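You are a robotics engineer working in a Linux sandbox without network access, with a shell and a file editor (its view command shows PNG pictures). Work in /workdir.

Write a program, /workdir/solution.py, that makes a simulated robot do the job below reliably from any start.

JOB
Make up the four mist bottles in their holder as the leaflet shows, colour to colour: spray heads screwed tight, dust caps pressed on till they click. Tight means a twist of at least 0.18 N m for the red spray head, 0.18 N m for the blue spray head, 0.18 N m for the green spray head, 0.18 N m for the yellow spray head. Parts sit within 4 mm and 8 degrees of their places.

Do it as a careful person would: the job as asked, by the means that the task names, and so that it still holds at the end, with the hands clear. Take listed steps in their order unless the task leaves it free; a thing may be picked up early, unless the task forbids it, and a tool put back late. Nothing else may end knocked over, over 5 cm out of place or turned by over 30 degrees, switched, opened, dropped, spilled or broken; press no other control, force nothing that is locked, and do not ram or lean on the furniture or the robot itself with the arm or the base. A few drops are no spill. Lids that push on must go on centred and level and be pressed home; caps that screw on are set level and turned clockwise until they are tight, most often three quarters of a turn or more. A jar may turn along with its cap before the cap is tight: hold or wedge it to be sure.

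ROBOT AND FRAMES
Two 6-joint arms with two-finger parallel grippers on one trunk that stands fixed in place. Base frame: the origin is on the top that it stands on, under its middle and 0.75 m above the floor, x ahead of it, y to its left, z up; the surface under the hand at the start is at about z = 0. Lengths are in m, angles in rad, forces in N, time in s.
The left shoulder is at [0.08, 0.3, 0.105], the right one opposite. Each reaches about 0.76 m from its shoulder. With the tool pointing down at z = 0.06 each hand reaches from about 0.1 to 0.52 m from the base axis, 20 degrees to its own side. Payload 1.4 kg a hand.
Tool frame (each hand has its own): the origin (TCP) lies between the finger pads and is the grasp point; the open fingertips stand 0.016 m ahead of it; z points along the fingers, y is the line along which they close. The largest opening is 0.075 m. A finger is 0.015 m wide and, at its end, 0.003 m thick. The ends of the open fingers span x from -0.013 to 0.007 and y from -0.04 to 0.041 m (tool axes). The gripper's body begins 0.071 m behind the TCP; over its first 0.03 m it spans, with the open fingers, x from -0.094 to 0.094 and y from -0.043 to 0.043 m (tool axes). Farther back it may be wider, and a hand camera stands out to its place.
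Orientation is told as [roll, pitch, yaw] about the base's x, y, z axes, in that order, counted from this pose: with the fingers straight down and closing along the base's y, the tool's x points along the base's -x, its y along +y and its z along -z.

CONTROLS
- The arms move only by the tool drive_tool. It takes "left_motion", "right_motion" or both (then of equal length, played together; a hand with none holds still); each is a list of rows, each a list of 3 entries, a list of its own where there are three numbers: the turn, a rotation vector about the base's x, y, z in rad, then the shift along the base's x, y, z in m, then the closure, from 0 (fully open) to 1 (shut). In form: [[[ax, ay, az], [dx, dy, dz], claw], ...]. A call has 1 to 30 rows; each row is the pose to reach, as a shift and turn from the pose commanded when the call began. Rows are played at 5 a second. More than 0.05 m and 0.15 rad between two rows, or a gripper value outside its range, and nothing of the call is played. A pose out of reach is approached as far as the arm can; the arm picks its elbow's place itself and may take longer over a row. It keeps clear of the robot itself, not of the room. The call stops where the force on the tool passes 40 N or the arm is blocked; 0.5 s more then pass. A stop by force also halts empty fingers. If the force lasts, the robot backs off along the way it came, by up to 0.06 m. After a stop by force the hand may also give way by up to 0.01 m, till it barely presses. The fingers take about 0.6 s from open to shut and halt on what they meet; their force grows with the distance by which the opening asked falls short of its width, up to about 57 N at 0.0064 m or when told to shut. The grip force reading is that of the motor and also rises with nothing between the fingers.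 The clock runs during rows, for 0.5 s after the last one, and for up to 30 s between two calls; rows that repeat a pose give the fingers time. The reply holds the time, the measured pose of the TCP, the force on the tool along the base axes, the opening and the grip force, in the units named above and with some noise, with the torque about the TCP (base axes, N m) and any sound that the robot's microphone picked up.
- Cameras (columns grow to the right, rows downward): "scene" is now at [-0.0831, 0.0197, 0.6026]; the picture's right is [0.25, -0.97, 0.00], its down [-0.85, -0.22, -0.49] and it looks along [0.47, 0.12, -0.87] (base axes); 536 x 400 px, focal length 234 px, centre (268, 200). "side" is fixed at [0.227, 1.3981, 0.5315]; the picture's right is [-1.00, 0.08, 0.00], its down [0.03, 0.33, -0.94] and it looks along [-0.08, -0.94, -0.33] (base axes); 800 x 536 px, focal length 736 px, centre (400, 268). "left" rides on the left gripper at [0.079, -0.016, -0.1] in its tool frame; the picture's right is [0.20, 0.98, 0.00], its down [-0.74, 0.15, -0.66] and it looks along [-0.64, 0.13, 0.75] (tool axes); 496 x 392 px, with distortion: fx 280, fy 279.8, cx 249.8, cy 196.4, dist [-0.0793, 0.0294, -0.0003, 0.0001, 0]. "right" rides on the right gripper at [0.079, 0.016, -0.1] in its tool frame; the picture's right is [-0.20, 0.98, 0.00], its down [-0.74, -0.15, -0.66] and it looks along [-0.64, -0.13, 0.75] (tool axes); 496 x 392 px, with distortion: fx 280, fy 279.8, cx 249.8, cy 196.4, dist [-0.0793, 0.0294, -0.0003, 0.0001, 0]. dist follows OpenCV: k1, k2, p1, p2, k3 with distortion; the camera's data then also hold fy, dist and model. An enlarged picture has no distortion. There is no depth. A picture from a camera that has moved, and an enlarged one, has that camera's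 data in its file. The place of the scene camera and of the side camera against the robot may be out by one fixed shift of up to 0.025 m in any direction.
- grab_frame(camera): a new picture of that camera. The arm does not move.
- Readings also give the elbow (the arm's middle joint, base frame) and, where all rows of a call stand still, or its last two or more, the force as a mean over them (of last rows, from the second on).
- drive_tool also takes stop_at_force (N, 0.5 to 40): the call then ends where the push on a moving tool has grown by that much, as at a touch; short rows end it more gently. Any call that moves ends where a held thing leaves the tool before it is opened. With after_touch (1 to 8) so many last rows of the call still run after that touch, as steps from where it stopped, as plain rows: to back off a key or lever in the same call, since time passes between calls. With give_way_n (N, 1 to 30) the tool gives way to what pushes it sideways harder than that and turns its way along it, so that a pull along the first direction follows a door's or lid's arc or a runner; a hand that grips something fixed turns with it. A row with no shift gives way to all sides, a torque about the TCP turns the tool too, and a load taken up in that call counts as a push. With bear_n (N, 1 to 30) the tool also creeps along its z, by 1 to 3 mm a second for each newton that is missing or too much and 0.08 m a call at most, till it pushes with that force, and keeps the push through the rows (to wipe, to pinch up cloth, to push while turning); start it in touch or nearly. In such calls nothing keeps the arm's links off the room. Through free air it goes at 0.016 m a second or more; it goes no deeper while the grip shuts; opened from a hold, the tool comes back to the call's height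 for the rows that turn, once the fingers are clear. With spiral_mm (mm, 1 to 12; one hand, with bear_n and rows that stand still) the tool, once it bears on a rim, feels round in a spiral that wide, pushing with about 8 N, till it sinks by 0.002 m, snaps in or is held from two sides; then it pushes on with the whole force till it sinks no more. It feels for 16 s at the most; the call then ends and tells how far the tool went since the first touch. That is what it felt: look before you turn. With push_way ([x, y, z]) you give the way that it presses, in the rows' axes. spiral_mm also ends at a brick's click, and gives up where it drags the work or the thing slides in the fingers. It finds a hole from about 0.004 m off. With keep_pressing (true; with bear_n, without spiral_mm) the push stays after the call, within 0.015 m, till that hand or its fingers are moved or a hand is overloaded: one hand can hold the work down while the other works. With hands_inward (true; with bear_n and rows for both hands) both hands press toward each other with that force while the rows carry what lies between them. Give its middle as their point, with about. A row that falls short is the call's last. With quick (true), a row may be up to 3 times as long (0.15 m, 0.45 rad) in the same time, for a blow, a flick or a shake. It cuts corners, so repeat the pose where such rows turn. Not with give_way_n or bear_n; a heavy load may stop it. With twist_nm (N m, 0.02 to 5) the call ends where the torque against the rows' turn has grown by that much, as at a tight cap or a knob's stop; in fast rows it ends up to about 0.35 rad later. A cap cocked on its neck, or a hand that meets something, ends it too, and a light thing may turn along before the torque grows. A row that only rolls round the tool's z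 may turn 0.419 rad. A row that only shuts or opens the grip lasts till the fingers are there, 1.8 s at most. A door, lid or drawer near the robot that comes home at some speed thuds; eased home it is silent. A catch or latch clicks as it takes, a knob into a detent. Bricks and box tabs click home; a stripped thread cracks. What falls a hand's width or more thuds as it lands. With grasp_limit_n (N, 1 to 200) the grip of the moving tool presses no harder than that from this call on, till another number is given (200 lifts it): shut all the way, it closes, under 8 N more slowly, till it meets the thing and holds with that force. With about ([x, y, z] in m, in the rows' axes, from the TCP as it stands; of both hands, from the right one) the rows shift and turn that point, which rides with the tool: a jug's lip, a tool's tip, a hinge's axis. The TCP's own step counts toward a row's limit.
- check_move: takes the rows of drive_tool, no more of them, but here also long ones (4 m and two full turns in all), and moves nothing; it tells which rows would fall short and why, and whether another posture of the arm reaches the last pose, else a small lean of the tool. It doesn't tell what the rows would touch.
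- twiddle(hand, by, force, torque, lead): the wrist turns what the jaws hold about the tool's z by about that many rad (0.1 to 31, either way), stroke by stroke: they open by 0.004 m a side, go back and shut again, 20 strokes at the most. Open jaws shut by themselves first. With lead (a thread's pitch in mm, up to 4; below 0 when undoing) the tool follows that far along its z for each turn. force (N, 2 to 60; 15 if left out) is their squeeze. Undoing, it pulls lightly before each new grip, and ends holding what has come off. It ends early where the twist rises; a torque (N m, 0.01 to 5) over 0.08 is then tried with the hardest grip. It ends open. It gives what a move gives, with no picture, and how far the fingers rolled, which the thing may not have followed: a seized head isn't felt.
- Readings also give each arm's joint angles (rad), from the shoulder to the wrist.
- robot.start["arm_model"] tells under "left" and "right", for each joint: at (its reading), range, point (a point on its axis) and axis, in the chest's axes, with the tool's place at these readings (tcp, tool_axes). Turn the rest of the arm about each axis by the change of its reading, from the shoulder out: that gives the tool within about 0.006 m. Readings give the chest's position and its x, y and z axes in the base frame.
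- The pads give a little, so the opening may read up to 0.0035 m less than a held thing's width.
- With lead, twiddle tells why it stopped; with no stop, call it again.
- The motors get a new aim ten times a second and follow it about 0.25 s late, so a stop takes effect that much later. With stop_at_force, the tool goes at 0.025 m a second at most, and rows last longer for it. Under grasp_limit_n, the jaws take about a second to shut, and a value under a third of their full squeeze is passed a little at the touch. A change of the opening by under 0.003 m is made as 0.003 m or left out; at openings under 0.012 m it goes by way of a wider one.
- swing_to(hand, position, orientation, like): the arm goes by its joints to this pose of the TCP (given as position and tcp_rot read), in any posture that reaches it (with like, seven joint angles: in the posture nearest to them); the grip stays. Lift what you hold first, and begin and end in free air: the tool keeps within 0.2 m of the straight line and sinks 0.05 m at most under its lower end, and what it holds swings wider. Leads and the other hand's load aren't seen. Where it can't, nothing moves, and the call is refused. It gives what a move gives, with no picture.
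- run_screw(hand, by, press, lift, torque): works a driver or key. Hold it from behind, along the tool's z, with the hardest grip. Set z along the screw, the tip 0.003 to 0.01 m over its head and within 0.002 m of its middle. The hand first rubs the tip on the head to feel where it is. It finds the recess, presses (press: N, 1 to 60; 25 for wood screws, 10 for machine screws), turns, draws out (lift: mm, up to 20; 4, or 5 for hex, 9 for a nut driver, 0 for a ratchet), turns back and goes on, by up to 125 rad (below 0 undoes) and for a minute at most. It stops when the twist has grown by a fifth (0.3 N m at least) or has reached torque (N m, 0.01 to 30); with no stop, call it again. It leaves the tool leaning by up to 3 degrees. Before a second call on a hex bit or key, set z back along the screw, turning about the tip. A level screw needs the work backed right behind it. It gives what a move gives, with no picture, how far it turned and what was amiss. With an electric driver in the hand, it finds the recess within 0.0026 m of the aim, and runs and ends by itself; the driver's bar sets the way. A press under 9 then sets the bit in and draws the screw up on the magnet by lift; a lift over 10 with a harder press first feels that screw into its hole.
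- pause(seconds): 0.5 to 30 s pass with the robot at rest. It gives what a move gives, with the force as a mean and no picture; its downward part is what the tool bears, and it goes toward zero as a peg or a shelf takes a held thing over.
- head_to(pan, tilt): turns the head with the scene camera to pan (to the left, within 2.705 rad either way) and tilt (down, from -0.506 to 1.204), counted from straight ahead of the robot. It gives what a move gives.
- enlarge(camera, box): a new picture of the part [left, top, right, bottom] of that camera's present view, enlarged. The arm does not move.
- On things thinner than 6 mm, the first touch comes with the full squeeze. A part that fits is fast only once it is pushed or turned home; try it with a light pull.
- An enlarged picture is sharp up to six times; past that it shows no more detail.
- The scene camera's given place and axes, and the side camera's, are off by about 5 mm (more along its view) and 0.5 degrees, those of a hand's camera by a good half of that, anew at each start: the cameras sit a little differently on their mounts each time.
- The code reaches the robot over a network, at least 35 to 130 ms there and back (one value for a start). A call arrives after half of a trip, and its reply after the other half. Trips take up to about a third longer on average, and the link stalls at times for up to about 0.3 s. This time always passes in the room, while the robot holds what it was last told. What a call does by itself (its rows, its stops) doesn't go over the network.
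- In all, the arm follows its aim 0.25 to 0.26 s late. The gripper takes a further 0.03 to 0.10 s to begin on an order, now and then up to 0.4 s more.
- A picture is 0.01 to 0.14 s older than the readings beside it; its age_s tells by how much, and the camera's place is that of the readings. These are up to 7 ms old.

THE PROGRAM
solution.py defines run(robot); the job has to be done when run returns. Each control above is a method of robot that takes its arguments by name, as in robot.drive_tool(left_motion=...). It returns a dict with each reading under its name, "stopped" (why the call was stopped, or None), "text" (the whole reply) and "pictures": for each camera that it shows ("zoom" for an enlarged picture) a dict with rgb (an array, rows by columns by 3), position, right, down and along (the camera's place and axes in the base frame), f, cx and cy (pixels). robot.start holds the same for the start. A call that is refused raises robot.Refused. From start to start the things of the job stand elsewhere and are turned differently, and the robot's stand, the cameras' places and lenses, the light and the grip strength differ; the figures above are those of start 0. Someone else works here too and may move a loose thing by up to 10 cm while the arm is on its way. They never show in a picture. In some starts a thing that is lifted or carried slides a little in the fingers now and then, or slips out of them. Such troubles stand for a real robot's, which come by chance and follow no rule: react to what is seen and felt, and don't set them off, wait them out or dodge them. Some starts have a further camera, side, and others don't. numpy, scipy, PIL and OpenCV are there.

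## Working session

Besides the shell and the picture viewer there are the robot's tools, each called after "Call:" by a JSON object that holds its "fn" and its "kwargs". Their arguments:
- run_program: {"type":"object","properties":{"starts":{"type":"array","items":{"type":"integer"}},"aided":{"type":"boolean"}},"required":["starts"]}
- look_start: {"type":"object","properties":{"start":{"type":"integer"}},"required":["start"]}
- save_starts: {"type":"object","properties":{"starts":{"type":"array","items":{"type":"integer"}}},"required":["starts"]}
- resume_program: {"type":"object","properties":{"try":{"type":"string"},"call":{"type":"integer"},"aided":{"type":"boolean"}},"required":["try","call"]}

Start 0 reads:
time_s: 0.0
left_position: [0.3968, 0.2962, 0.1269]
left_tcp_rot: [-0.005, 0.024, 0.0]
left_force: [0.5, -0.2, -0.4]
left_wrist_torque: [0.02, -0.01, 0.0]
left_finger_gap: 0.0749
left_finger_force: 0.0
left_joint angles: [0.007, 0.452, 0.0, 1.265, 1.449, 1.566, 0.007]
left_elbow: [0.1951, 0.2992, 0.342]
right_position: [0.3928, -0.2965, 0.1227]
right_tcp_rot: [0.005, 0.039, 0.0]
right_force: [1.0, -0.7, 0.1]
right_wrist_torque: [0.01, 0.01, 0.02]
right_finger_gap: 0.0749
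right_finger_force: 0.0
right_joint angles: [0.007, 0.449, 0.0, 1.292, 1.442, 1.566, 0.007]
right_elbow: [0.1949, -0.2988, 0.3429]
chest position: [0.0001, 0.0001, 0.1051]
chest axes: [[1.0, 0.0, 0.0], [0.0, 1.0, 0.0], [0.0, 0.0, 1.0]]
head pan, tilt: [0.25, 1.063]
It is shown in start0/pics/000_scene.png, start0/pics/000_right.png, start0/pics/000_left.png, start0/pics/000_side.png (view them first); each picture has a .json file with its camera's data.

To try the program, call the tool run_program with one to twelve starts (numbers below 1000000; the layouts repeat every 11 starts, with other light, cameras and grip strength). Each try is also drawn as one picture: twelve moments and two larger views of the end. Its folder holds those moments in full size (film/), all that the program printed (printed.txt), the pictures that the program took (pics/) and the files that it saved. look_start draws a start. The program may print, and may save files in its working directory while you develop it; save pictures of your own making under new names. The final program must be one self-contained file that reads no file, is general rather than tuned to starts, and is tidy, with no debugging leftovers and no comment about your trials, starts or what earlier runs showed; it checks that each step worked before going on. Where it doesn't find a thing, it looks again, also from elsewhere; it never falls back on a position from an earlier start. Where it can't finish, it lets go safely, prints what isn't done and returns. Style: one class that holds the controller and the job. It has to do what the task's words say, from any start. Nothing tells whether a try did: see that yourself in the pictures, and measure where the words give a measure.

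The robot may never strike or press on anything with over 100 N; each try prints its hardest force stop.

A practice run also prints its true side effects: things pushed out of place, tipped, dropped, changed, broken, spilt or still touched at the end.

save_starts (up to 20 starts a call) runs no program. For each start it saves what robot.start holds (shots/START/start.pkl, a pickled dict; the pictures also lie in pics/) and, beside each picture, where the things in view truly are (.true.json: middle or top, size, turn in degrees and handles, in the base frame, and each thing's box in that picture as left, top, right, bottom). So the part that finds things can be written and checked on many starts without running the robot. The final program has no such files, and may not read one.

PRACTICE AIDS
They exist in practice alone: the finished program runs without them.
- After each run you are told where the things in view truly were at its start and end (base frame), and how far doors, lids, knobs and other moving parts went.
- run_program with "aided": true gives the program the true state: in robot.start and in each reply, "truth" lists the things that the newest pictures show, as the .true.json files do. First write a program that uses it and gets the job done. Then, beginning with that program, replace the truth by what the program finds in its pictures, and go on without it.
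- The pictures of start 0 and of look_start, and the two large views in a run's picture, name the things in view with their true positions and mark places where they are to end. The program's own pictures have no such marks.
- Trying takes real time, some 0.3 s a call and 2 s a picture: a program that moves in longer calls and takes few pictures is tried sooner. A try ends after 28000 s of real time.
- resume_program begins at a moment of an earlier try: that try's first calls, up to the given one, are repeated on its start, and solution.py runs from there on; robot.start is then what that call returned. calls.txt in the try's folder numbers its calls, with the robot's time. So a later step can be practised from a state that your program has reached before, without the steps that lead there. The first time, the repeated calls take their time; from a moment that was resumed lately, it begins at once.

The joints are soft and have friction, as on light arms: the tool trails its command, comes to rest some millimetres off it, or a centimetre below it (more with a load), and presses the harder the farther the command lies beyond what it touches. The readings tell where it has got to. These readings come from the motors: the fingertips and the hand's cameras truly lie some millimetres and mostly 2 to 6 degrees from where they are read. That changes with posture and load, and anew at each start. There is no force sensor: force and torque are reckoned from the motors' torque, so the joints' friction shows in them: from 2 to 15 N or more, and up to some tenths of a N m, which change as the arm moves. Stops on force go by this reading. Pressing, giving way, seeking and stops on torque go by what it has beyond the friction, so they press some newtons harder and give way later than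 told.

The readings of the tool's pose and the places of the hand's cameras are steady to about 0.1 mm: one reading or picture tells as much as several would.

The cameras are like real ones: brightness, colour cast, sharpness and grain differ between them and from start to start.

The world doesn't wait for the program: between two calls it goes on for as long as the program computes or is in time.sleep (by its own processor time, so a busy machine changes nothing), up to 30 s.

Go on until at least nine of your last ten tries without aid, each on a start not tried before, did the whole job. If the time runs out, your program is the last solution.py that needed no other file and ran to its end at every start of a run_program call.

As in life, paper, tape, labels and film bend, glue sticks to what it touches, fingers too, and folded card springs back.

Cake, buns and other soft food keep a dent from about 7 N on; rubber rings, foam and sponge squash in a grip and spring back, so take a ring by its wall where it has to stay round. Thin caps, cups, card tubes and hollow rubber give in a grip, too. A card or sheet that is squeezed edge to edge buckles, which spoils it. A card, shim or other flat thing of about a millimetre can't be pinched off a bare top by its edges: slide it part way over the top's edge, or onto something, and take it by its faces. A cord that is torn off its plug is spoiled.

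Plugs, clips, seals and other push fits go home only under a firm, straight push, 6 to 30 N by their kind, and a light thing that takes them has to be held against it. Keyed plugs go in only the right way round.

```bash
cd /workdir; ls -laR . | head -60; cat start0/pics/*.json; nproc; free -g; python3 -V
```

```text
.:
total 16
drwxr-xr-x  4 agent agent 4096 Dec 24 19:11 .
drwxr-xr-x 22 root  root  4096 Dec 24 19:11 ..
drwxr-xr-x  2 agent agent 4096 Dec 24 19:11 pics
drwxr-xr-x  3 agent agent 4096 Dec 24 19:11 start0

./pics:
total 8
drwxr-xr-x 2 agent agent 4096 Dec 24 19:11 .
drwxr-xr-x 4 agent agent 4096 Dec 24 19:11 ..

./start0:
total 12
drwxr-xr-x 3 agent agent 4096 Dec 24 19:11 .
drwxr-xr-x 4 agent agent 4096 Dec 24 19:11 ..
drwxr-xr-x 2 agent agent 4096 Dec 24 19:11 pics

./start0/pics:
total 1368
drwxr-xr-x 2 agent agent   4096 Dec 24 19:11 .
drwxr-xr-x 3 agent agent   4096 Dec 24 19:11 ..
-rw-r--r-- 1 agent agent    276 Jan  1  1970 000_left.json
-rw-r--r-- 1 agent agent 220895 Jan  1  1970 000_left.png
-rw-r--r-- 1 agent agent    277 Jan  1  1970 000_right.json
-rw-r--r-- 1 agent agent 230270 Jan  1  1970 000_right.png
-rw-r--r-- 1 agent agent    197 Jan  1  1970 000_scene.json
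-rw-r--r-- 1 agent agent 346370 Jan  1  1970 000_scene.png
-rw-r--r-- 1 agent agent    195 Jan  1  1970 000_side.json
-rw-r--r-- 1 agent agent 571793 Jan  1  1970 000_side.png
{"position": [0.3196, 0.2805, 0.2292], "right": [-0.2025, 0.9793, 0.0007], "down": [0.7542, 0.1555, 0.638], "along": [0.6246, 0.1297, -0.7701], "f": 280.0, "cx": 249.8, "cy": 196.4, "fy": 279.8, "dist": [-0.0793, 0.0294, -0.0003, 0.0001, 0], "model": "radial", "age_s": 0.033}{"position": [0.3186, -0.281, 0.2249], "right": [0.2038, 0.979, -0.0008], "down": [0.7636, -0.1584, 0.626], "along": [0.6127, -0.1282, -0.7798], "f": 280.0, "cx": 249.8, "cy": 196.4, "fy": 279.8, "dist": [-0.0793, 0.0294, -0.0003, 0.0001, 0], "model": "radial", "age_s": 0.029}{"position": [-0.0831, 0.0197, 0.6026], "right": [0.2474, -0.9689, 0.0], "down": [-0.8468, -0.2163, -0.486], "along": [0.4709, 0.1202, -0.874], "f": 233.8, "cx": 268.0, "cy": 200.0, "age_s": 0.024}{"position": [0.227, 1.3981, 0.5315], "right": [-0.9965, 0.0832, 0.0], "down": [0.0277, 0.3317, -0.943], "along": [-0.0785, -0.9397, -0.3328], "f": 736.3, "cx": 400.0, "cy": 268.0, "age_s": 0.03}2
               total        used        free      shared  buff/cache   available
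Mem:               3           0           3           0           0           3
Swap:              0           0           0
Python 3.13.15
```

View /workdir/start0/pics/000_scene.png

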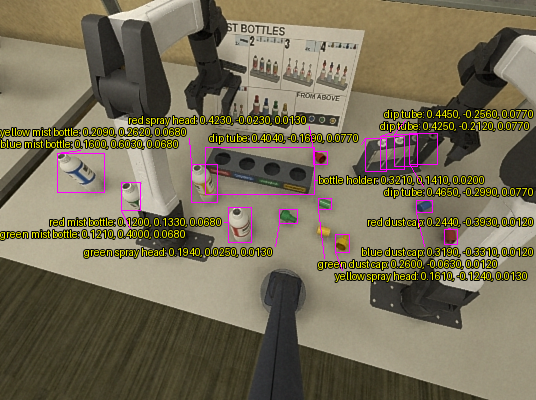

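View /workdir/start0/pics/000_right.png

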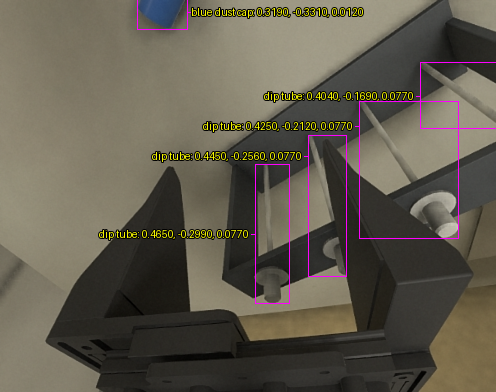

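View /workdir/start0/pics/000_left.png

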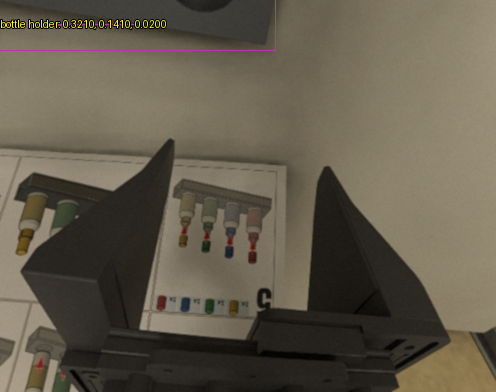

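View /workdir/start0/pics/000_side.png

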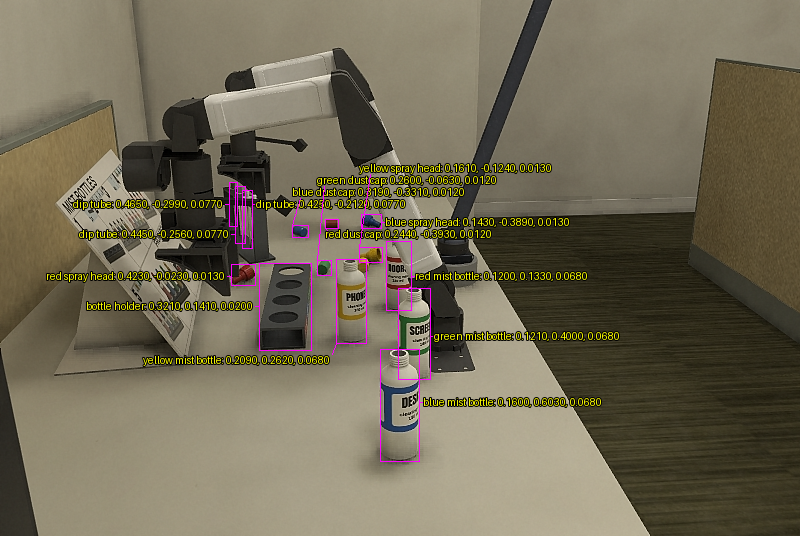

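Call:
{"fn": "save_starts", "kwargs": {"starts": [0,1,2,3,4,5,6,7,8,9,10]}}

```text
shots/0: start.pkl, pics/000_scene.true.json, pics/000_right.true.json, pics/000_left.true.json, pics/000_side.true.json
shots/1: start.pkl, pics/000_scene.true.json, pics/000_right.true.json, pics/000_left.true.json, pics/000_side.true.json
shots/2: start.pkl, pics/000_scene.true.json, pics/000_right.true.json, pics/000_left.true.json, pics/000_side.true.json
shots/3: start.pkl, pics/000_scene.true.json, pics/000_right.true.json, pics/000_left.true.json, pics/000_side.true.json
shots/4: start.pkl, pics/000_scene.true.json, pics/000_right.true.json, pics/000_left.true.json, pics/000_side.true.json
shots/5: start.pkl, pics/000_scene.true.json, pics/000_right.true.json, pics/000_left.true.json, pics/000_side.true.json
shots/6: start.pkl, pics/000_scene.true.json, pics/000_right.true.json, pics/000_left.true.json, pics/000_side.true.json
shots/7: start.pkl, pics/000_scene.true.json, pics/000_right.true.json, pics/000_left.true.json, pics/000_side.true.json
shots/8: start.pkl, pics/000_scene.true.json, pics/000_right.true.json, pics/000_left.true.json, pics/000_side.true.json
shots/9: start.pkl, pics/000_scene.true.json, pics/000_right.true.json, pics/000_left.true.json, pics/000_side.true.json
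shots/10: start.pkl, pics/000_scene.true.json, pics/000_right.true.json, pics/000_left.true.json, pics/000_side.true.json
```

```bash
cd /workdir; ls -R shots/0; cat shots/0/pics/000_scene.true.json; echo; python3 -c "
import pickle
d=pickle.load(open('shots/0/start.pkl','rb'))
for k,v in d.items():
    if k=='pictures':
        for c,p in v.items(): print(c,{a:(b if a!='rgb' else b.shape) for a,b in p.items()})
    else: print(k,':',v)
"; pip list 2>/dev/null
```

```text
shots/0:
pics
start.pkl

shots/0/pics:
000_left.json
000_left.png
000_left.true.json
000_right.json
000_right.png
000_right.true.json
000_scene.json
000_scene.png
000_scene.true.json
000_side.json
000_side.png
000_side.true.json
{"time_s": 0.0, "things": [{"name": "bottle holder", "centre": [0.321, 0.141, 0.02], "size": [0.312, 0.072, 0.039], "yaw": -90.0, "tilt": 0, "foot_top_z": [0.0, 0.039], "box": [205, 147, 314, 194]}, {"name": "red mist bottle", "centre": [0.12, 0.133, 0.068], "size": [0.047, 0.046, 0.135], "yaw": -8.0, "tilt": 0, "foot_top_z": [0.0, 0.135], "box": [228, 207, 251, 242]}, {"name": "dip tube", "centre": [0.404, -0.169, 0.077], "size": [0.021, 0.021, 0.132], "yaw": -65.0, "tilt": 0, "foot_top_z": [0.011, 0.143], "box": [365, 138, 386, 171]}, {"name": "blue mist bottle", "centre": [0.16, 0.603, 0.068], "size": [0.047, 0.046, 0.135], "yaw": 49.0, "tilt": 0, "foot_top_z": [0.0, 0.135], "box": [57, 153, 104, 192]}, {"name": "dip tube", "centre": [0.425, -0.212, 0.077], "size": [0.021, 0.021, 0.132], "yaw": -65.0, "tilt": 0, "foot_top_z": [0.011, 0.143], "box": [380, 136, 404, 169]}, {"name": "green mist bottle", "centre": [0.121, 0.4, 0.068], "size": [0.047, 0.046, 0.135], "yaw": -137.0, "tilt": 0, "foot_top_z": [0.0, 0.135], "box": [121, 182, 140, 210]}, {"name": "dip tube", "centre":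 [0.445, -0.256, 0.077], "size": [0.021, 0.021, 0.132], "yaw": -65.0, "tilt": 0, "foot_top_z": [0.011, 0.143], "box": [394, 134, 417, 166]}, {"name": "yellow mist bottle", "centre": [0.209, 0.262, 0.068], "size": [0.047, 0.046, 0.135], "yaw": 36.0, "tilt": 0, "foot_top_z": [0.0, 0.135], "box": [191, 164, 217, 202]}, {"name": "dip tube", "centre": [0.465, -0.299, 0.077], "size": [0.021, 0.021, 0.132], "yaw": -65.0, "tilt": 0, "foot_top_z": [0.011, 0.143], "box": [409, 133, 437, 164]}, {"name": "red spray head", "centre": [0.423, -0.023, 0.013], "size": [0.03, 0.03, 0.044], "yaw": 131.0, "tilt": 106, "foot_top_z": [-0.007, 0.033], "box": [313, 151, 327, 164]}, {"name": "red dust cap", "centre": [0.244, -0.393, 0.012], "size": [0.024, 0.023, 0.03], "yaw": 89.0, "tilt": 90, "foot_top_z": [0.0, 0.023], "box": [444, 229, 457, 244]}, {"name": "blue spray head", "centre": [0.143, -0.389, 0.013], "size": [0.03, 0.03, 0.044], "yaw": -119.0, "tilt": 106, "foot_top_z": [-0.007, 0.033]}, {"name": "blue dust cap", "centre": [0.319, -0.331, 0.012], "size": [0.024, 0.023, 0.03], "yaw": -140.0, "tilt": 90, "foot_top_z": [0.0, 0.023], "box": [416, 200, 432, 212]}, {"name": "green spray head", "centre": [0.194, 0.025, 0.013], "size": [0.03, 0.03, 0.044], "yaw": -9.0, "tilt": 106, "foot_top_z": [-0.007, 0.033], "box": [279, 209, 297, 223]}, {"name": "green dust cap", "centre": [0.26, -0.063, 0.012], "size": [0.024, 0.023, 0.03], "yaw": 169.0, "tilt": 90, "foot_top_z": [0.0, 0.023], "box": [318, 198, 331, 209]}, {"name": "yellow spray head", "centre": [0.161, -0.124, 0.013], "size": [0.03, 0.03, 0.044], "yaw": 70.0, "tilt": 106, "foot_top_z": [-0.007, 0.033], "box": [335, 234, 349, 252]}]}
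stopped : None
text : time_s: 0.0
left_position: [0.3968, 0.2962, 0.1269]
left_tcp_rot: [-0.005, 0.024, 0.0]
left_force: [0.5, -0.2, -0.4]
left_wrist_torque: [0.02, -0.01, 0.0]
left_finger_gap: 0.0749
left_finger_force: 0.0
left_joint angles: [0.007, 0.452, 0.0, 1.265, 1.449, 1.566, 0.007]
left_elbow: [0.1951, 0.2992, 0.342]
right_position: [0.3928, -0.2965, 0.1227]
right_tcp_rot: [0.005, 0.039, 0.0]
right_force: [1.0, -0.7, 0.1]
right_wrist_torque: [0.01, 0.01, 0.02]
right_finger_gap: 0.0749
right_finger_force: 0.0
right_joint angles: [0.007, 0.449, 0.0, 1.292, 1.442, 1.566, 0.007]
right_elbow: [0.1949, -0.2988, 0.3429]
chest position: [0.0001, 0.0001, 0.1051]
chest axes: [[1.0, 0.0, 0.0], [0.0, 1.0, 0.0], [0.0, 0.0, 1.0]]
head pan, tilt: [0.25, 1.063]
time_s : 0.0
left_position : [0.3968, 0.2962, 0.1269]
left_tcp_rot : [-0.005, 0.024, 0.0]
left_force : [0.5, -0.2, -0.4]
left_wrist_torque : [0.02, -0.01, 0.0]
left_finger_gap : 0.0749
left_finger_force : 0.0
left_joint angles : [0.007, 0.452, 0.0, 1.265, 1.449, 1.566, 0.007]
left_elbow : [0.1951, 0.2992, 0.342]
right_position : [0.3928, -0.2965, 0.1227]
right_tcp_rot : [0.005, 0.039, 0.0]
right_force : [1.0, -0.7, 0.1]
right_wrist_torque : [0.01, 0.01, 0.02]
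right_finger_gap : 0.0749
right_finger_force : 0.0
right_joint angles : [0.007, 0.449, 0.0, 1.292, 1.442, 1.566, 0.007]
right_elbow : [0.1949, -0.2988, 0.3429]
chest position : [0.0001, 0.0001, 0.1051]
chest axes : [[1.0, 0.0, 0.0], [0.0, 1.0, 0.0], [0.0, 0.0, 1.0]]
head pan, tilt : [0.25, 1.063]
scene {'position': array([-0.0831,  0.0197,  0.6026]), 'right': array([ 0.2474, -0.9689,  0.    ]), 'down': array([-0.8468, -0.2163, -0.486 ]), 'along': array([ 0.4709,  0.1202, -0.874 ]), 'f': 233.8, 'cx': 268.0, 'cy': 200.0, 'age_s': 0.024, 'rgb': (400, 536, 3)}
right {'position': array([ 0.3186, -0.281 ,  0.2249]), 'right': array([ 2.038e-01,  9.790e-01, -8.000e-04]), 'down': array([ 0.7636, -0.1584,  0.626 ]), 'along': array([ 0.6127, -0.1282, -0.7798]), 'f': 280.0, 'cx': 249.8, 'cy': 196.4, 'fy': 279.8, 'dist': array([-0.0793,  0.0294, -0.0003,  0.0001,  0.    ]), 'model': 'radial', 'age_s': 0.029, 'rgb': (392, 496, 3)}
left {'position': array([0.3196, 0.2805, 0.2292]), 'right': array([-2.025e-01,  9.793e-01,  7.000e-04]), 'down': array([0.7542, 0.1555, 0.638 ]), 'along': array([ 0.6246,  0.1297, -0.7701]), 'f': 280.0, 'cx': 249.8, 'cy': 196.4, 'fy': 279.8, 'dist': array([-0.0793,  0.0294, -0.0003,  0.0001,  0.    ]), 'model': 'radial', 'age_s': 0.033, 'rgb': (392, 496, 3)}
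side {'position': array([0.227 , 1.3981, 0.5315]), 'right': array([-0.9965,  0.0832,  0.    ]), 'down': array([ 0.0277,  0.3317, -0.943 ]), 'along': array([-0.0785, -0.9397, -0.3328]), 'f': 736.3, 'cx': 400.0, 'cy': 268.0, 'age_s': 0.03, 'rgb': (536, 800, 3)}
arm_model : {'left': {'at': [0.00716, 0.45239, 0.0, 1.26484, 1.44845, 1.56469, 0.00698], 'range': [[-2.58309, 3.01942], [-1.53589, 2.05949], [0.0, 0.0], [0.03491, 3.05433], [-1.53589, 1.53589], [0.03491, 3.10669], [-2.05949, 2.05949]], 'point': [[0.06, 0.3, -0.0409], [0.08, 0.2998, 0.0], [0.08, 0.2998, 0.0], [0.1954, 0.299, 0.2375], [0.4465, 0.2972, 0.2611], [0.4842, 0.297, 0.1862], [0.4439, 0.297, 0.1518]], 'axis': [[0.0, 0.0, -1.0], [0.0072, 1.0, 0.0], [0.0, 0.0, 0.0], [0.0072, 1.0, 0.0], [0.0072, 1.0, 0.0], [0.9997, -0.0072, -0.024], [0.0241, 0.0059, 0.9997]], 'slides': [False, False, False, False, False, False, False], 'tcp': [0.3968, 0.2963, 0.0219], 'tool_axes': [[-0.9997, 0.0002, 0.0241], [0.0, 1.0, -0.0059], [-0.0241, -0.0059, -0.9997]]}, 'right': {'at': [0.00681, 0.44872, 0.0, 1.29102, 1.44077, 1.56486, 0.00768], 'range': [[-2.58309, 3.01942], [-1.53589, 2.05949], [0.0, 0.0], [0.03491, 3.05433], [-1.53589, 1.53589], [0.03491, 3.10669], [-2.05949, 2.05949]], 'point': [[0.06, -0.3, -0.0409], [0.08, -0.2998, 0.0], [0.08, -0.2998, 0.0], [0.1945, -0.2991, 0.2379], [0.4461, -0.2973, 0.2558], [0.4827, -0.2971, 0.1803], [0.4419, -0.2972, 0.1466]], 'axis': [[0.0, 0.0, 1.0], [-0.0069, 1.0, 0.0], [0.0, 0.0, 0.0], [-0.0069, 1.0, 0.0], [-0.0069, 1.0, 0.0], [-0.9992, -0.0069, 0.0391], [-0.0391, 0.0056, -0.9992]], 'slides': [False, False, False, False, False, False, False], 'tcp': [0.3928, -0.2964, 0.0174], 'tool_axes': [[-0.9992, 0.0007, 0.0391], [0.0009, 1.0, 0.0056], [-0.0391, 0.0056, -0.9992]]}}
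```

```bash
cd /workdir; cat > show_layouts.py <<'E'
import pickle, json, glob
import numpy as np, cv2
ims=[]
for s in range(11):
    d=pickle.load(open(f'shots/{s}/start.pkl','rb'))
    print('=== start',s, list(d['pictures'].keys()), d['head pan, tilt'], d['chest position'], d['left_position'], d['right_position'])
    p=d['pictures']['scene']; print(p['position'],p['f'],p['rgb'].shape, d['pictures']['left']['f'], d['pictures']['left']['dist'])
    seen={}
    for f in glob.glob(f'shots/{s}/pics/*.true.json'):
        for t in json.load(open(f))['things']:
            seen[(t['name'],tuple(t['centre']))]=t
    for k in sorted(seen):
        t=seen[k]; print('  ',t['name'],t['centre'],t['size'],t['yaw'],t['tilt'])
    ims.append(cv2.resize(p['rgb'],(536,400)))
ims.append(ims[0]*0)
g=np.vstack([np.hstack(ims[i*3:i*3+3]) for i in range(4)])
cv2.imwrite('/tmp/g.png',g[...,::-1])
E
python3 show_layouts.py
```

```text
=== start 0 ['scene', 'right', 'left', 'side'] [0.25, 1.063] [0.0001, 0.0001, 0.1051] [0.3968, 0.2962, 0.1269] [0.3928, -0.2965, 0.1227]
[-0.0831  0.0197  0.6026] 233.8 (400, 536, 3) 280.0 [-0.0793  0.0294 -0.0003  0.0001  0.    ]
   blue dust cap [0.319, -0.331, 0.012] [0.024, 0.023, 0.03] -140.0 90
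   blue mist bottle [0.16, 0.603, 0.068] [0.047, 0.046, 0.135] 49.0 0
   blue spray head [0.143, -0.389, 0.013] [0.03, 0.03, 0.044] -119.0 106
   bottle holder [0.321, 0.141, 0.02] [0.312, 0.072, 0.039] -90.0 0
   dip tube [0.404, -0.169, 0.077] [0.021, 0.021, 0.132] -65.0 0
   dip tube [0.425, -0.212, 0.077] [0.021, 0.021, 0.132] -65.0 0
   dip tube [0.445, -0.256, 0.077] [0.021, 0.021, 0.132] -65.0 0
   dip tube [0.465, -0.299, 0.077] [0.021, 0.021, 0.132] -65.0 0
   green dust cap [0.26, -0.063, 0.012] [0.024, 0.023, 0.03] 169.0 90
   green mist bottle [0.121, 0.4, 0.068] [0.047, 0.046, 0.135] -137.0 0
   green spray head [0.194, 0.025, 0.013] [0.03, 0.03, 0.044] -9.0 106
   red dust cap [0.244, -0.393, 0.012] [0.024, 0.023, 0.03] 89.0 90
   red mist bottle [0.12, 0.133, 0.068] [0.047, 0.046, 0.135] -8.0 0
   red spray head [0.423, -0.023, 0.013] [0.03, 0.03, 0.044] 131.0 106
   yellow mist bottle [0.209, 0.262, 0.068] [0.047, 0.046, 0.135] 36.0 0
   yellow spray head [0.161, -0.124, 0.013] [0.03, 0.03, 0.044] 70.0 106
=== start 1 ['scene', 'right', 'left', 'side'] [-0.339, 0.972] [-0.0001, -0.0001, 0.1049] [0.3986, 0.2963, 0.1242] [0.188, -0.6252, 0.1192]
[-0.0775 -0.0291  0.6103] 200.2 (400, 536, 3) 280.0 [-0.0793  0.0294 -0.0003  0.0001  0.    ]
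   blue dust cap [0.272, -0.65, 0.012] [0.024, 0.023, 0.03] -162.0 90
   blue mist bottle [0.251, 0.257, 0.068] [0.047, 0.046, 0.135] 1.0 0
   blue spray head [0.077, -0.587, 0.013] [0.03, 0.03, 0.044] -102.0 106
   bottle holder [0.282, -0.167, 0.02] [0.312, 0.072, 0.039] 10.0 0
   dip tube [0.369, -0.389, 0.077] [0.021, 0.021, 0.132] -87.0 0
   dip tube [0.372, -0.437, 0.077] [0.021, 0.021, 0.132] -87.0 0
   dip tube [0.375, -0.485, 0.077] [0.021, 0.021, 0.132] -87.0 0
   dip tube [0.378, -0.533, 0.077] [0.021, 0.021, 0.132] -87.0 0
   green dust cap [0.229, -0.383, 0.012] [0.024, 0.023, 0.03] -112.0 90
   green mist bottle [0.378, 0.07, 0.068] [0.047, 0.046, 0.135] 14.0 0
   green spray head [0.236, -0.294, 0.013] [0.03, 0.03, 0.044] -119.0 106
   red dust cap [0.281, -0.546, 0.012] [0.024, 0.023, 0.03] 173.0 90
   red mist bottle [0.159, -0.062, 0.068] [0.047, 0.046, 0.135] -15.0 0
   red spray head [0.281, -0.479, 0.013] [0.03, 0.03, 0.044] 87.0 106
   yellow mist bottle [0.247, 0.167, 0.068] [0.047, 0.046, 0.135] 8.0 0
   yellow spray head [0.498, -0.497, 0.013] [0.03, 0.03, 0.044] -48.0 106
=== start 2 ['scene', 'right', 'left', 'side'] [-0.435, 0.993] [0.0, -0.0003, 0.1048] [0.3973, 0.2964, 0.1182] [0.1884, -0.6248, 0.1198]
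[-0.0822 -0.0361  0.6084] 233.6 (400, 536, 3) 280.0 [-0.0793  0.0294 -0.0003  0.0001  0.    ]
   blue dust cap [0.142, -0.189, 0.012] [0.024, 0.023, 0.03] 95.0 90
   blue mist bottle [0.246, 0.053, 0.068] [0.047, 0.046, 0.135] -77.0 0
   blue spray head [0.195, -0.633, 0.013] [0.03, 0.03, 0.044] 9.0 106
   bottle holder [0.285, -0.228, 0.02] [0.312, 0.072, 0.039] -85.0 0
   dip tube [0.343, -0.648, 0.077] [0.021, 0.021, 0.132] -93.0 0
   dip tube [0.346, -0.6, 0.077] [0.021, 0.021, 0.132] -93.0 0
   dip tube [0.348, -0.552, 0.077] [0.021, 0.021, 0.132] -93.0 0
   dip tube [0.351, -0.504, 0.077] [0.021, 0.021, 0.132] -93.0 0
   green dust cap [0.208, -0.536, 0.012] [0.024, 0.023, 0.03] -168.0 90
   green mist bottle [0.082, 0.093, 0.068] [0.047, 0.046, 0.135] -55.0 0
   green spray head [0.359, -0.738, 0.013] [0.03, 0.03, 0.044] 146.0 106
   red dust cap [0.202, -0.399, 0.012] [0.024, 0.023, 0.03] -11.0 90
   red mist bottle [0.125, -0.094, 0.068] [0.047, 0.046, 0.135] 108.0 0
   red spray head [0.428, -0.611, 0.013] [0.03, 0.03, 0.044] -129.0 106
   yellow mist bottle [0.129, 0.022, 0.023] [0.047, 0.046, 0.135] 2.0 90
   yellow spray head [0.1, -0.441, 0.013] [0.03, 0.03, 0.044] -132.0 106
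=== start 3 ['scene', 'right', 'left', 'side'] [0.237, 1.07] [-0.0001, -0.0, 0.1049] [0.3973, 0.2992, 0.1205] [0.3975, -0.2968, 0.1269]
[-0.0833  0.0185  0.602 ] 227.5 (400, 536, 3) 280.0 [-0.0793  0.0294 -0.0003  0.0001  0.    ]
   blue dust cap [0.204, 0.125, 0.012] [0.024, 0.023, 0.03] 174.0 90
   blue mist bottle [0.367, 0.243, 0.068] [0.047, 0.046, 0.135] -170.0 0
   blue spray head [0.456, -0.118, 0.013] [0.03, 0.03, 0.044] -30.0 106
   bottle holder [0.282, 0.17, 0.02] [0.312, 0.072, 0.039] -90.0 0
   dip tube [0.369, -0.08, 0.077] [0.021, 0.021, 0.132] -84.0 0
   dip tube [0.375, -0.128, 0.077] [0.021, 0.021, 0.132] -84.0 0
   dip tube [0.38, -0.176, 0.077] [0.021, 0.021, 0.132] -84.0 0
   dip tube [0.386, -0.224, 0.077] [0.021, 0.021, 0.132] -84.0 0
   green dust cap [0.371, 0.084, 0.012] [0.024, 0.023, 0.03] -169.0 90
   green mist bottle [0.312, 0.494, 0.068] [0.047, 0.046, 0.135] -66.0 0
   green spray head [0.159, -0.325, 0.013] [0.03, 0.03, 0.044] 138.0 106
   red dust cap [0.392, 0.156, 0.012] [0.024, 0.023, 0.03] 84.0 90
   red mist bottle [0.213, 0.406, 0.068] [0.047, 0.046, 0.135] 157.0 0
   red spray head [0.136, 0.17, 0.013] [0.03, 0.03, 0.044] -20.0 106
   yellow mist bottle [0.264, 0.591, 0.068] [0.047, 0.046, 0.135] -174.0 0
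   yellow spray head [0.055, -0.085, 0.013] [0.03, 0.03, 0.044] -10.0 106
=== start 4 ['scene', 'right', 'left', 'side'] [0.099, 1.066] [0.0001, 0.0, 0.105] [0.393, 0.2963, 0.1298] [0.3986, -0.2993, 0.121]
[-0.0813  0.0079  0.6023] 271.8 (400, 536, 3) 280.0 [-0.0793  0.0294 -0.0003  0.0001  0.    ]
   blue dust cap [0.044, -0.141, 0.012] [0.024, 0.023, 0.03] 169.0 90
   blue mist bottle [0.406, 0.037, 0.068] [0.047, 0.046, 0.135] 10.0 0
   blue spray head [0.461, -0.207, 0.013] [0.03, 0.03, 0.044] -106.0 106
   bottle holder [0.274, 0.053, 0.02] [0.312, 0.072, 0.039] -89.0 0
   dip tube [0.355, -0.375, 0.077] [0.021, 0.021, 0.132] -92.0 0
   dip tube [0.356, -0.327, 0.077] [0.021, 0.021, 0.132] -92.0 0
   dip tube [0.357, -0.279, 0.077] [0.021, 0.021, 0.132] -92.0 0
   dip tube [0.359, -0.231, 0.077] [0.021, 0.021, 0.132] -92.0 0
   green dust cap [0.166, -0.341, 0.012] [0.024, 0.023, 0.03] 113.0 90
   green mist bottle [0.188, 0.425, 0.068] [0.047, 0.046, 0.135] -2.0 0
   green spray head [0.144, 0.029, 0.013] [0.03, 0.03, 0.044] -70.0 106
   red dust cap [0.246, -0.158, 0.012] [0.024, 0.023, 0.03] -141.0 90
   red mist bottle [0.236, 0.256, 0.068] [0.047, 0.046, 0.135] 88.0 0
   red spray head [0.367, -0.142, 0.013] [0.03, 0.03, 0.044] -163.0 106
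   yellow mist bottle [0.138, 0.102, 0.068] [0.047, 0.046, 0.135] 103.0 0
   yellow spray head [0.412, -0.055, 0.013] [0.03, 0.03, 0.044] -74.0 106
=== start 5 ['scene', 'right', 'left', 'side'] [0.243, 1.005] [0.0001, -0.0, 0.1049] [0.3988, 0.2962, 0.1135] [0.3884, -0.2205, 0.1227]
[-0.0779  0.0203  0.6073] 233.6 (400, 536, 3) 280.0 [-0.0793  0.0294 -0.0003  0.0001  0.    ]
   blue dust cap [0.163, 0.112, 0.012] [0.024, 0.023, 0.03] -126.0 90
   blue mist bottle [0.09, 0.157, 0.068] [0.047, 0.046, 0.135] -154.0 0
   blue spray head [0.179, -0.136, 0.013] [0.03, 0.03, 0.044] 156.0 106
   bottle holder [0.324, 0.195, 0.02] [0.312, 0.072, 0.039] 89.0 0
   dip tube [0.433, -0.229, 0.077] [0.021, 0.021, 0.132] -90.0 0
   dip tube [0.433, -0.133, 0.077] [0.021, 0.021, 0.132] -90.0 0
   dip tube [0.433, -0.085, 0.077] [0.021, 0.021, 0.132] -90.0 0
   dip tube [0.434, -0.182, 0.077] [0.021, 0.021, 0.132] -89.0 0
   green dust cap [0.22, 0.012, 0.012] [0.024, 0.023, 0.03] -123.0 90
   green mist bottle [0.192, 0.491, 0.068] [0.047, 0.046, 0.135] 122.0 0
   green spray head [0.422, 0.162, 0.013] [0.03, 0.03, 0.044] 91.0 106
   red dust cap [0.26, -0.141, 0.012] [0.024, 0.023, 0.03] 18.0 90
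   red mist bottle [0.298, 0.414, 0.068] [0.047, 0.046, 0.135] -153.0 0
   red spray head [0.424, 0.051, 0.013] [0.03, 0.03, 0.044] -125.0 106
   yellow mist bottle [0.418, 0.419, 0.068] [0.047, 0.046, 0.135] 122.0 0
   yellow spray head [0.156, 0.037, 0.013] [0.03, 0.03, 0.044] 161.0 106
=== start 6 ['scene', 'right', 'left', 'side'] [0.091, 0.949] [-0.0002, -0.0, 0.1049] [0.3931, 0.2976, 0.1199] [0.3064, -0.2964, 0.1255]
[-0.071   0.0081  0.6122] 216.8 (400, 536, 3) 280.0 [-0.0793  0.0294 -0.0003  0.0001  0.    ]
   blue dust cap [0.092, -0.033, 0.012] [0.024, 0.023, 0.03] 102.0 90
   blue mist bottle [0.135, 0.037, 0.068] [0.047, 0.046, 0.135] -118.0 0
   blue spray head [0.154, -0.226, 0.013] [0.03, 0.03, 0.044] -77.0 106
   bottle holder [0.361, 0.022, 0.02] [0.312, 0.072, 0.039] 97.0 0
   dip tube [0.362, -0.431, 0.077] [0.021, 0.021, 0.132] -98.0 0
   dip tube [0.369, -0.383, 0.077] [0.021, 0.021, 0.132] -98.0 0
   dip tube [0.375, -0.336, 0.077] [0.021, 0.021, 0.132] -98.0 0
   dip tube [0.381, -0.288, 0.077] [0.021, 0.021, 0.132] -98.0 0
   green dust cap [0.136, -0.391, 0.012] [0.024, 0.023, 0.03] 33.0 90
   green mist bottle [0.355, 0.25, 0.068] [0.047, 0.046, 0.135] 53.0 0
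   green spray head [0.346, -0.216, 0.013] [0.03, 0.03, 0.044] 35.0 106
   red dust cap [0.293, -0.411, 0.012] [0.024, 0.023, 0.03] 136.0 90
   red mist bottle [0.223, 0.397, 0.068] [0.047, 0.046, 0.135] -138.0 0
   red spray head [0.26, -0.172, 0.013] [0.03, 0.03, 0.044] -180.0 106
   yellow mist bottle [0.2, 0.125, 0.068] [0.047, 0.046, 0.135] 179.0 0
   yellow spray head [0.486, -0.251, 0.013] [0.03, 0.03, 0.044] -119.0 106
=== start 7 ['scene', 'right', 'left', 'side'] [0.424, 1.019] [-0.0001, 0.0, 0.1049] [0.3987, 0.2961, 0.1126] [0.3975, -0.2967, 0.1199]
[-0.084   0.0344  0.6062] 246.1 (400, 536, 3) 280.0 [-0.0793  0.0294 -0.0003  0.0001  0.    ]
   blue dust cap [0.38, 0.25, 0.012] [0.024, 0.023, 0.03] 177.0 90
   blue mist bottle [0.299, 0.536, 0.068] [0.047, 0.046, 0.135] -126.0 0
   blue spray head [0.134, -0.217, 0.013] [0.03, 0.03, 0.044] -47.0 106
   bottle holder [0.287, 0.288, 0.02] [0.312, 0.072, 0.039] -92.0 0
   dip tube [0.427, -0.003, 0.077] [0.021, 0.021, 0.132] -87.0 0
   dip tube [0.429, -0.051, 0.077] [0.021, 0.021, 0.132] -87.0 0
   dip tube [0.431, -0.099, 0.077] [0.021, 0.021, 0.132] -87.0 0
   dip tube [0.433, -0.147, 0.077] [0.021, 0.021, 0.132] -87.0 0
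   green dust cap [0.247, 0.053, 0.012] [0.024, 0.023, 0.03] -166.0 90
   green mist bottle [0.09, 0.497, 0.068] [0.047, 0.046, 0.135] 141.0 0
   green spray head [0.096, 0.118, 0.013] [0.03, 0.03, 0.044] -43.0 106
   red dust cap [0.384, 0.126, 0.012] [0.024, 0.023, 0.03] -23.0 90
   red mist bottle [0.332, 0.682, 0.068] [0.047, 0.046, 0.135] -36.0 0
   red spray head [0.189, 0.146, 0.013] [0.03, 0.03, 0.044] 56.0 106
   yellow mist bottle [0.203, 0.399, 0.068] [0.047, 0.046, 0.135] -90.0 0
   yellow spray head [0.117, -0.005, 0.013] [0.03, 0.03, 0.044] -21.0 106
=== start 8 ['scene', 'right', 'left', 'side'] [-0.415, 1.063] [0.0001, -0.0001, 0.1051] [0.3984, 0.2961, 0.1126] [0.1866, -0.6281, 0.1201]
[-0.0873 -0.0321  0.6027] 258.4 (400, 536, 3) 280.0 [-0.0793  0.0294 -0.0003  0.0001  0.    ]
   blue dust cap [0.429, -0.221, 0.012] [0.024, 0.023, 0.03] -145.0 90
   blue mist bottle [0.385, 0.135, 0.068] [0.047, 0.046, 0.135] -85.0 0
   blue spray head [0.418, -0.283, 0.013] [0.03, 0.03, 0.044] 117.0 106
   bottle holder [0.282, -0.13, 0.02] [0.312, 0.072, 0.039] -90.0 0
   dip tube [0.309, -0.407, 0.077] [0.021, 0.021, 0.132] -75.0 0
   dip tube [0.321, -0.453, 0.077] [0.021, 0.021, 0.132] -75.0 0
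   dip tube [0.334, -0.5, 0.077] [0.021, 0.021, 0.132] -75.0 0
   dip tube [0.346, -0.546, 0.077] [0.021, 0.021, 0.132] -75.0 0
   green dust cap [0.315, -0.667, 0.012] [0.024, 0.023, 0.03] 25.0 90
   green mist bottle [0.203, 0.188, 0.068] [0.047, 0.046, 0.135] 53.0 0
   green spray head [0.178, -0.202, 0.013] [0.03, 0.03, 0.044] -102.0 106
   red dust cap [0.54, -0.465, 0.012] [0.024, 0.023, 0.03] 17.0 90
   red mist bottle [0.426, -0.15, 0.068] [0.047, 0.046, 0.135] 36.0 0
   red spray head [0.021, -0.569, 0.013] [0.03, 0.03, 0.044] 132.0 106
   yellow mist bottle [0.183, -0.132, 0.068] [0.047, 0.046, 0.135] 96.0 0
   yellow spray head [0.185, -0.592, 0.013] [0.03, 0.03, 0.044] -93.0 106
=== start 9 ['scene', 'right', 'left', 'side'] [0.62, 0.941] [-0.0001, 0.0001, 0.1048] [0.3987, 0.2963, 0.1056] [0.4, -0.2962, 0.1179]
[-0.0867  0.0523  0.6129] 206.3 (400, 536, 3) 280.0 [-0.0793  0.0294 -0.0003  0.0001  0.    ]
   blue dust cap [0.169, 0.088, 0.012] [0.024, 0.023, 0.03] -107.0 90
   blue mist bottle [0.293, 0.72, 0.068] [0.047, 0.046, 0.135] -133.0 0
   blue spray head [0.167, -0.108, 0.013] [0.03, 0.03, 0.044] -123.0 106
   bottle holder [0.185, 0.505, 0.02] [0.312, 0.072, 0.039] 175.0 0
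   dip tube [0.393, 0.106, 0.077] [0.021, 0.021, 0.132] -89.0 0
   dip tube [0.394, 0.058, 0.077] [0.021, 0.021, 0.132] -89.0 0
   dip tube [0.395, 0.01, 0.077] [0.021, 0.021, 0.132] -89.0 0
   dip tube [0.396, -0.038, 0.077] [0.021, 0.021, 0.132] -89.0 0
   green dust cap [0.253, -0.003, 0.012] [0.024, 0.023, 0.03] 51.0 90
   green mist bottle [0.211, 0.871, 0.068] [0.047, 0.046, 0.135] 95.0 0
   green spray head [0.362, 0.323, 0.013] [0.03, 0.03, 0.044] 179.0 106
   red dust cap [0.313, 0.345, 0.012] [0.024, 0.023, 0.03] -156.0 90
   red mist bottle [0.397, 0.55, 0.068] [0.047, 0.046, 0.135] -145.0 0
   red spray head [0.232, 0.391, 0.013] [0.03, 0.03, 0.044] -43.0 106
   yellow mist bottle [0.087, 0.663, 0.068] [0.047, 0.046, 0.135] 98.0 0
   yellow spray head [0.212, 0.198, 0.013] [0.03, 0.03, 0.044] -80.0 106
=== start 10 ['scene', 'right', 'left', 'side'] [-0.084, 1.065] [0.0001, -0.0, 0.1051] [0.3952, 0.2964, 0.1185] [0.3956, -0.2967, 0.1249]
[-0.081  -0.0065  0.6024] 203.1 (400, 536, 3) 280.0 [-0.0793  0.0294 -0.0003  0.0001  0.    ]
   blue dust cap [0.099, 0.122, 0.012] [0.024, 0.023, 0.03] 127.0 90
   blue mist bottle [0.584, 0.412, 0.068] [0.047, 0.046, 0.135] 35.0 0
   blue spray head [0.018, -0.158, 0.013] [0.03, 0.03, 0.044] 130.0 106
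   bottle holder [0.286, 0.22, 0.02] [0.312, 0.072, 0.039] -29.0 0
   dip tube [0.145, -0.109, 0.077] [0.021, 0.021, 0.132] -150.0 0
   dip tube [0.186, -0.085, 0.077] [0.021, 0.021, 0.132] -150.0 0
   dip tube [0.228, -0.06, 0.077] [0.021, 0.021, 0.132] -150.0 0
   dip tube [0.269, -0.036, 0.077] [0.021, 0.021, 0.132] -150.0 0
   green dust cap [0.32, -0.107, 0.012] [0.024, 0.023, 0.03] -88.0 90
   green mist bottle [0.643, 0.582, 0.068] [0.047, 0.046, 0.135] -65.0 0
   green spray head [0.054, -0.085, 0.013] [0.03, 0.03, 0.044] 56.0 106
   red dust cap [0.035, 0.103, 0.012] [0.024, 0.023, 0.03] 168.0 90
   red mist bottle [0.524, 0.554, 0.068] [0.047, 0.046, 0.135] -59.0 0
   red spray head [0.281, -0.198, 0.013] [0.03, 0.03, 0.044] -39.0 106
   yellow mist bottle [0.501, 0.272, 0.068] [0.047, 0.046, 0.135] 123.0 0
   yellow spray head [0.132, 0.184, 0.013] [0.03, 0.03, 0.044] -172.0 106
```

View /tmp/g.png

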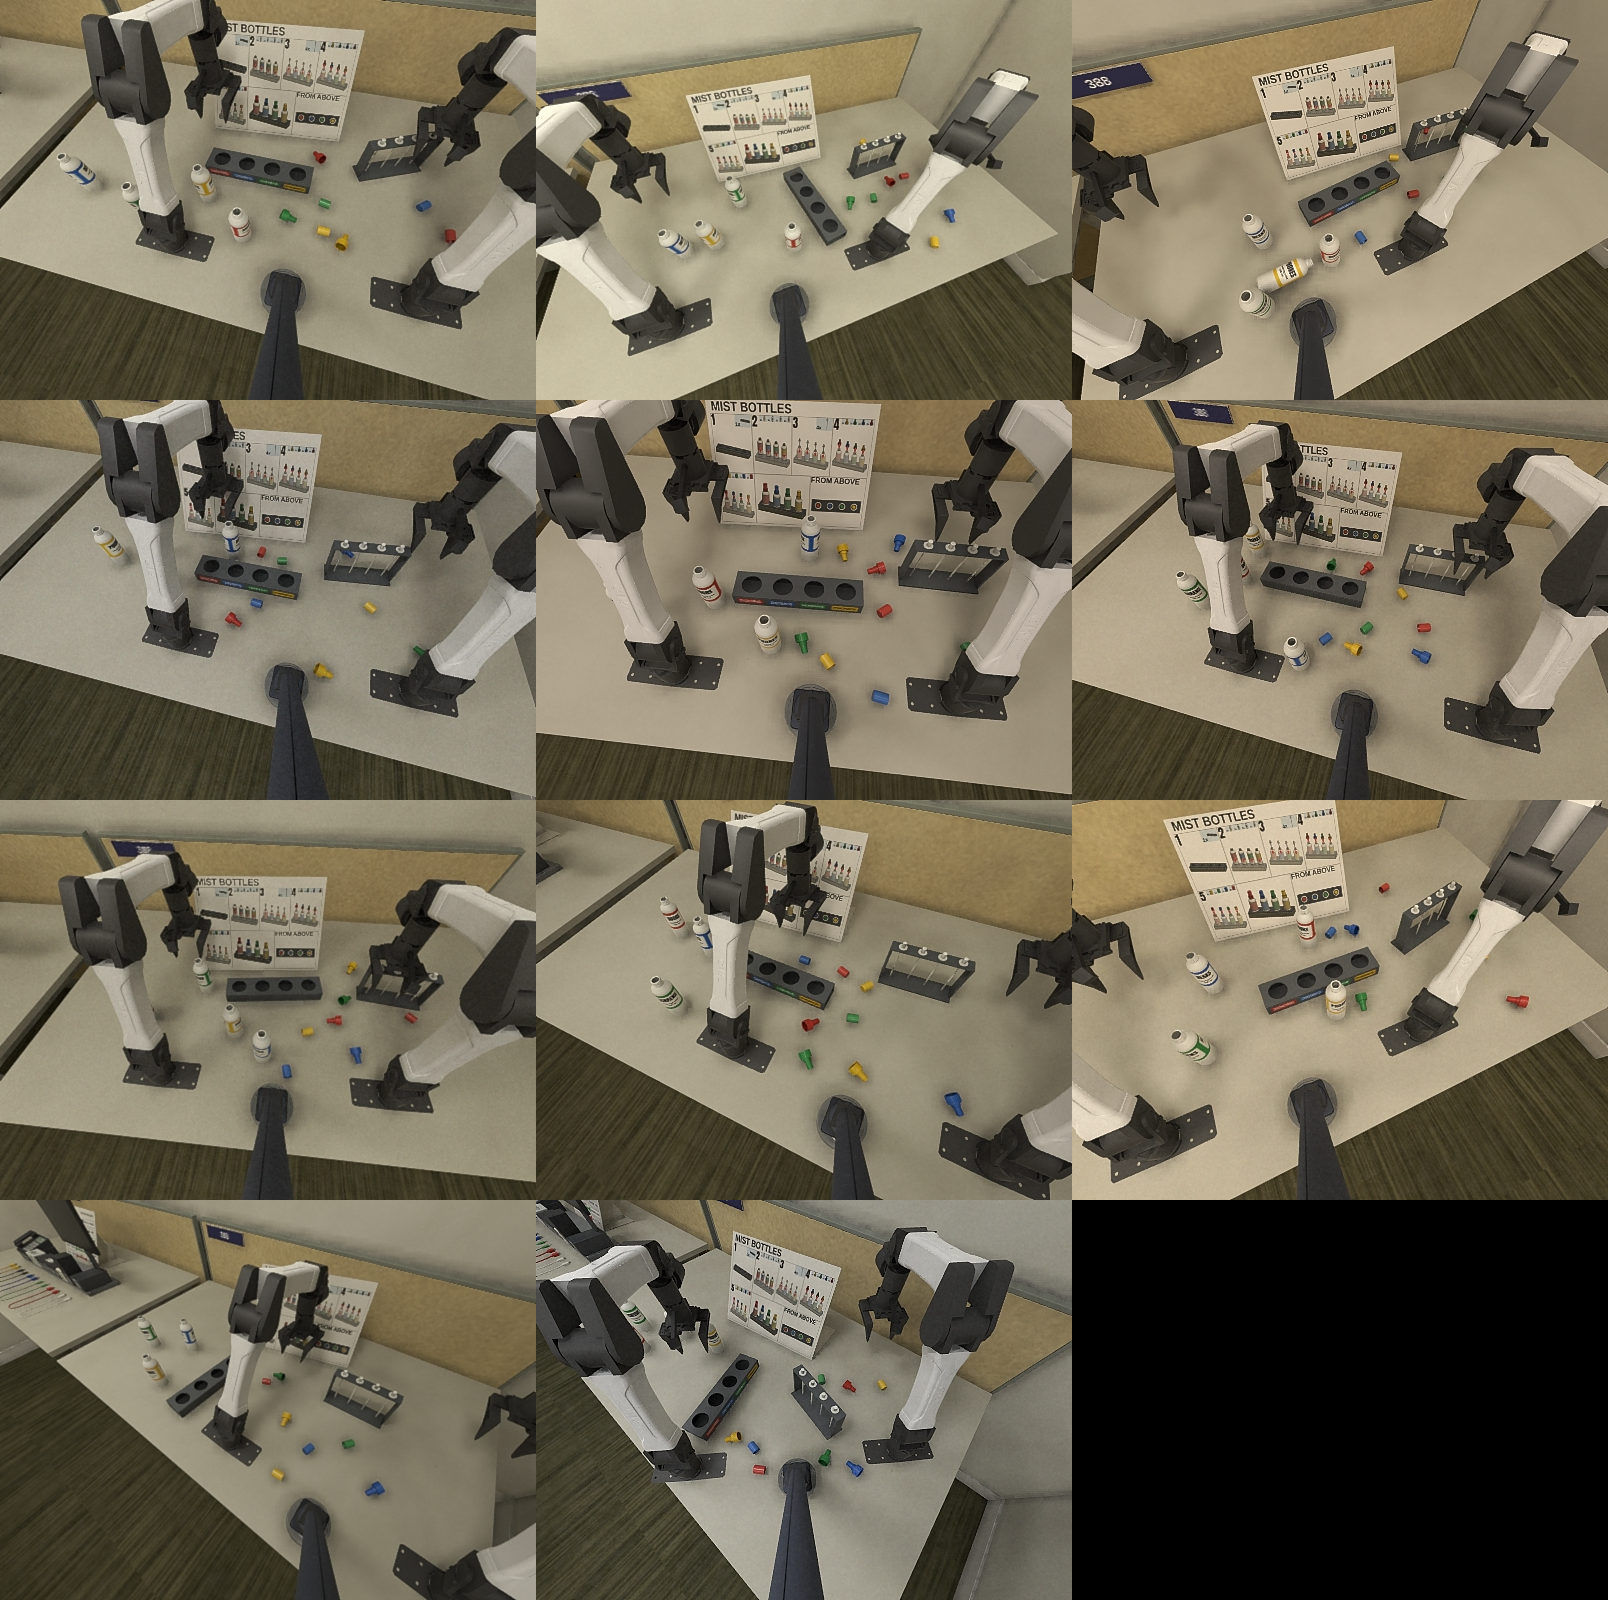

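```bash
cd /workdir; cat > solution.py <<'E'
def run(robot):
    print([k for k in robot.start.keys()])
    print(dir(robot))
    for box in ([90,0,290,150],[95,10,190,80],[180,0,280,75],[110,70,205,140],[190,55,285,130],[180,130,340,230],[310,70,410,160],[230,110,310,170],[250,170,330,230]):
        r=robot.enlarge(camera='scene',box=box)
        p=r['pictures']['zoom']
        print({a:(b if a!='rgb' else b.shape) for a,b in p.items()})
    print(r['text'])
    print(r.keys())
E
```

```text
(no output)
```

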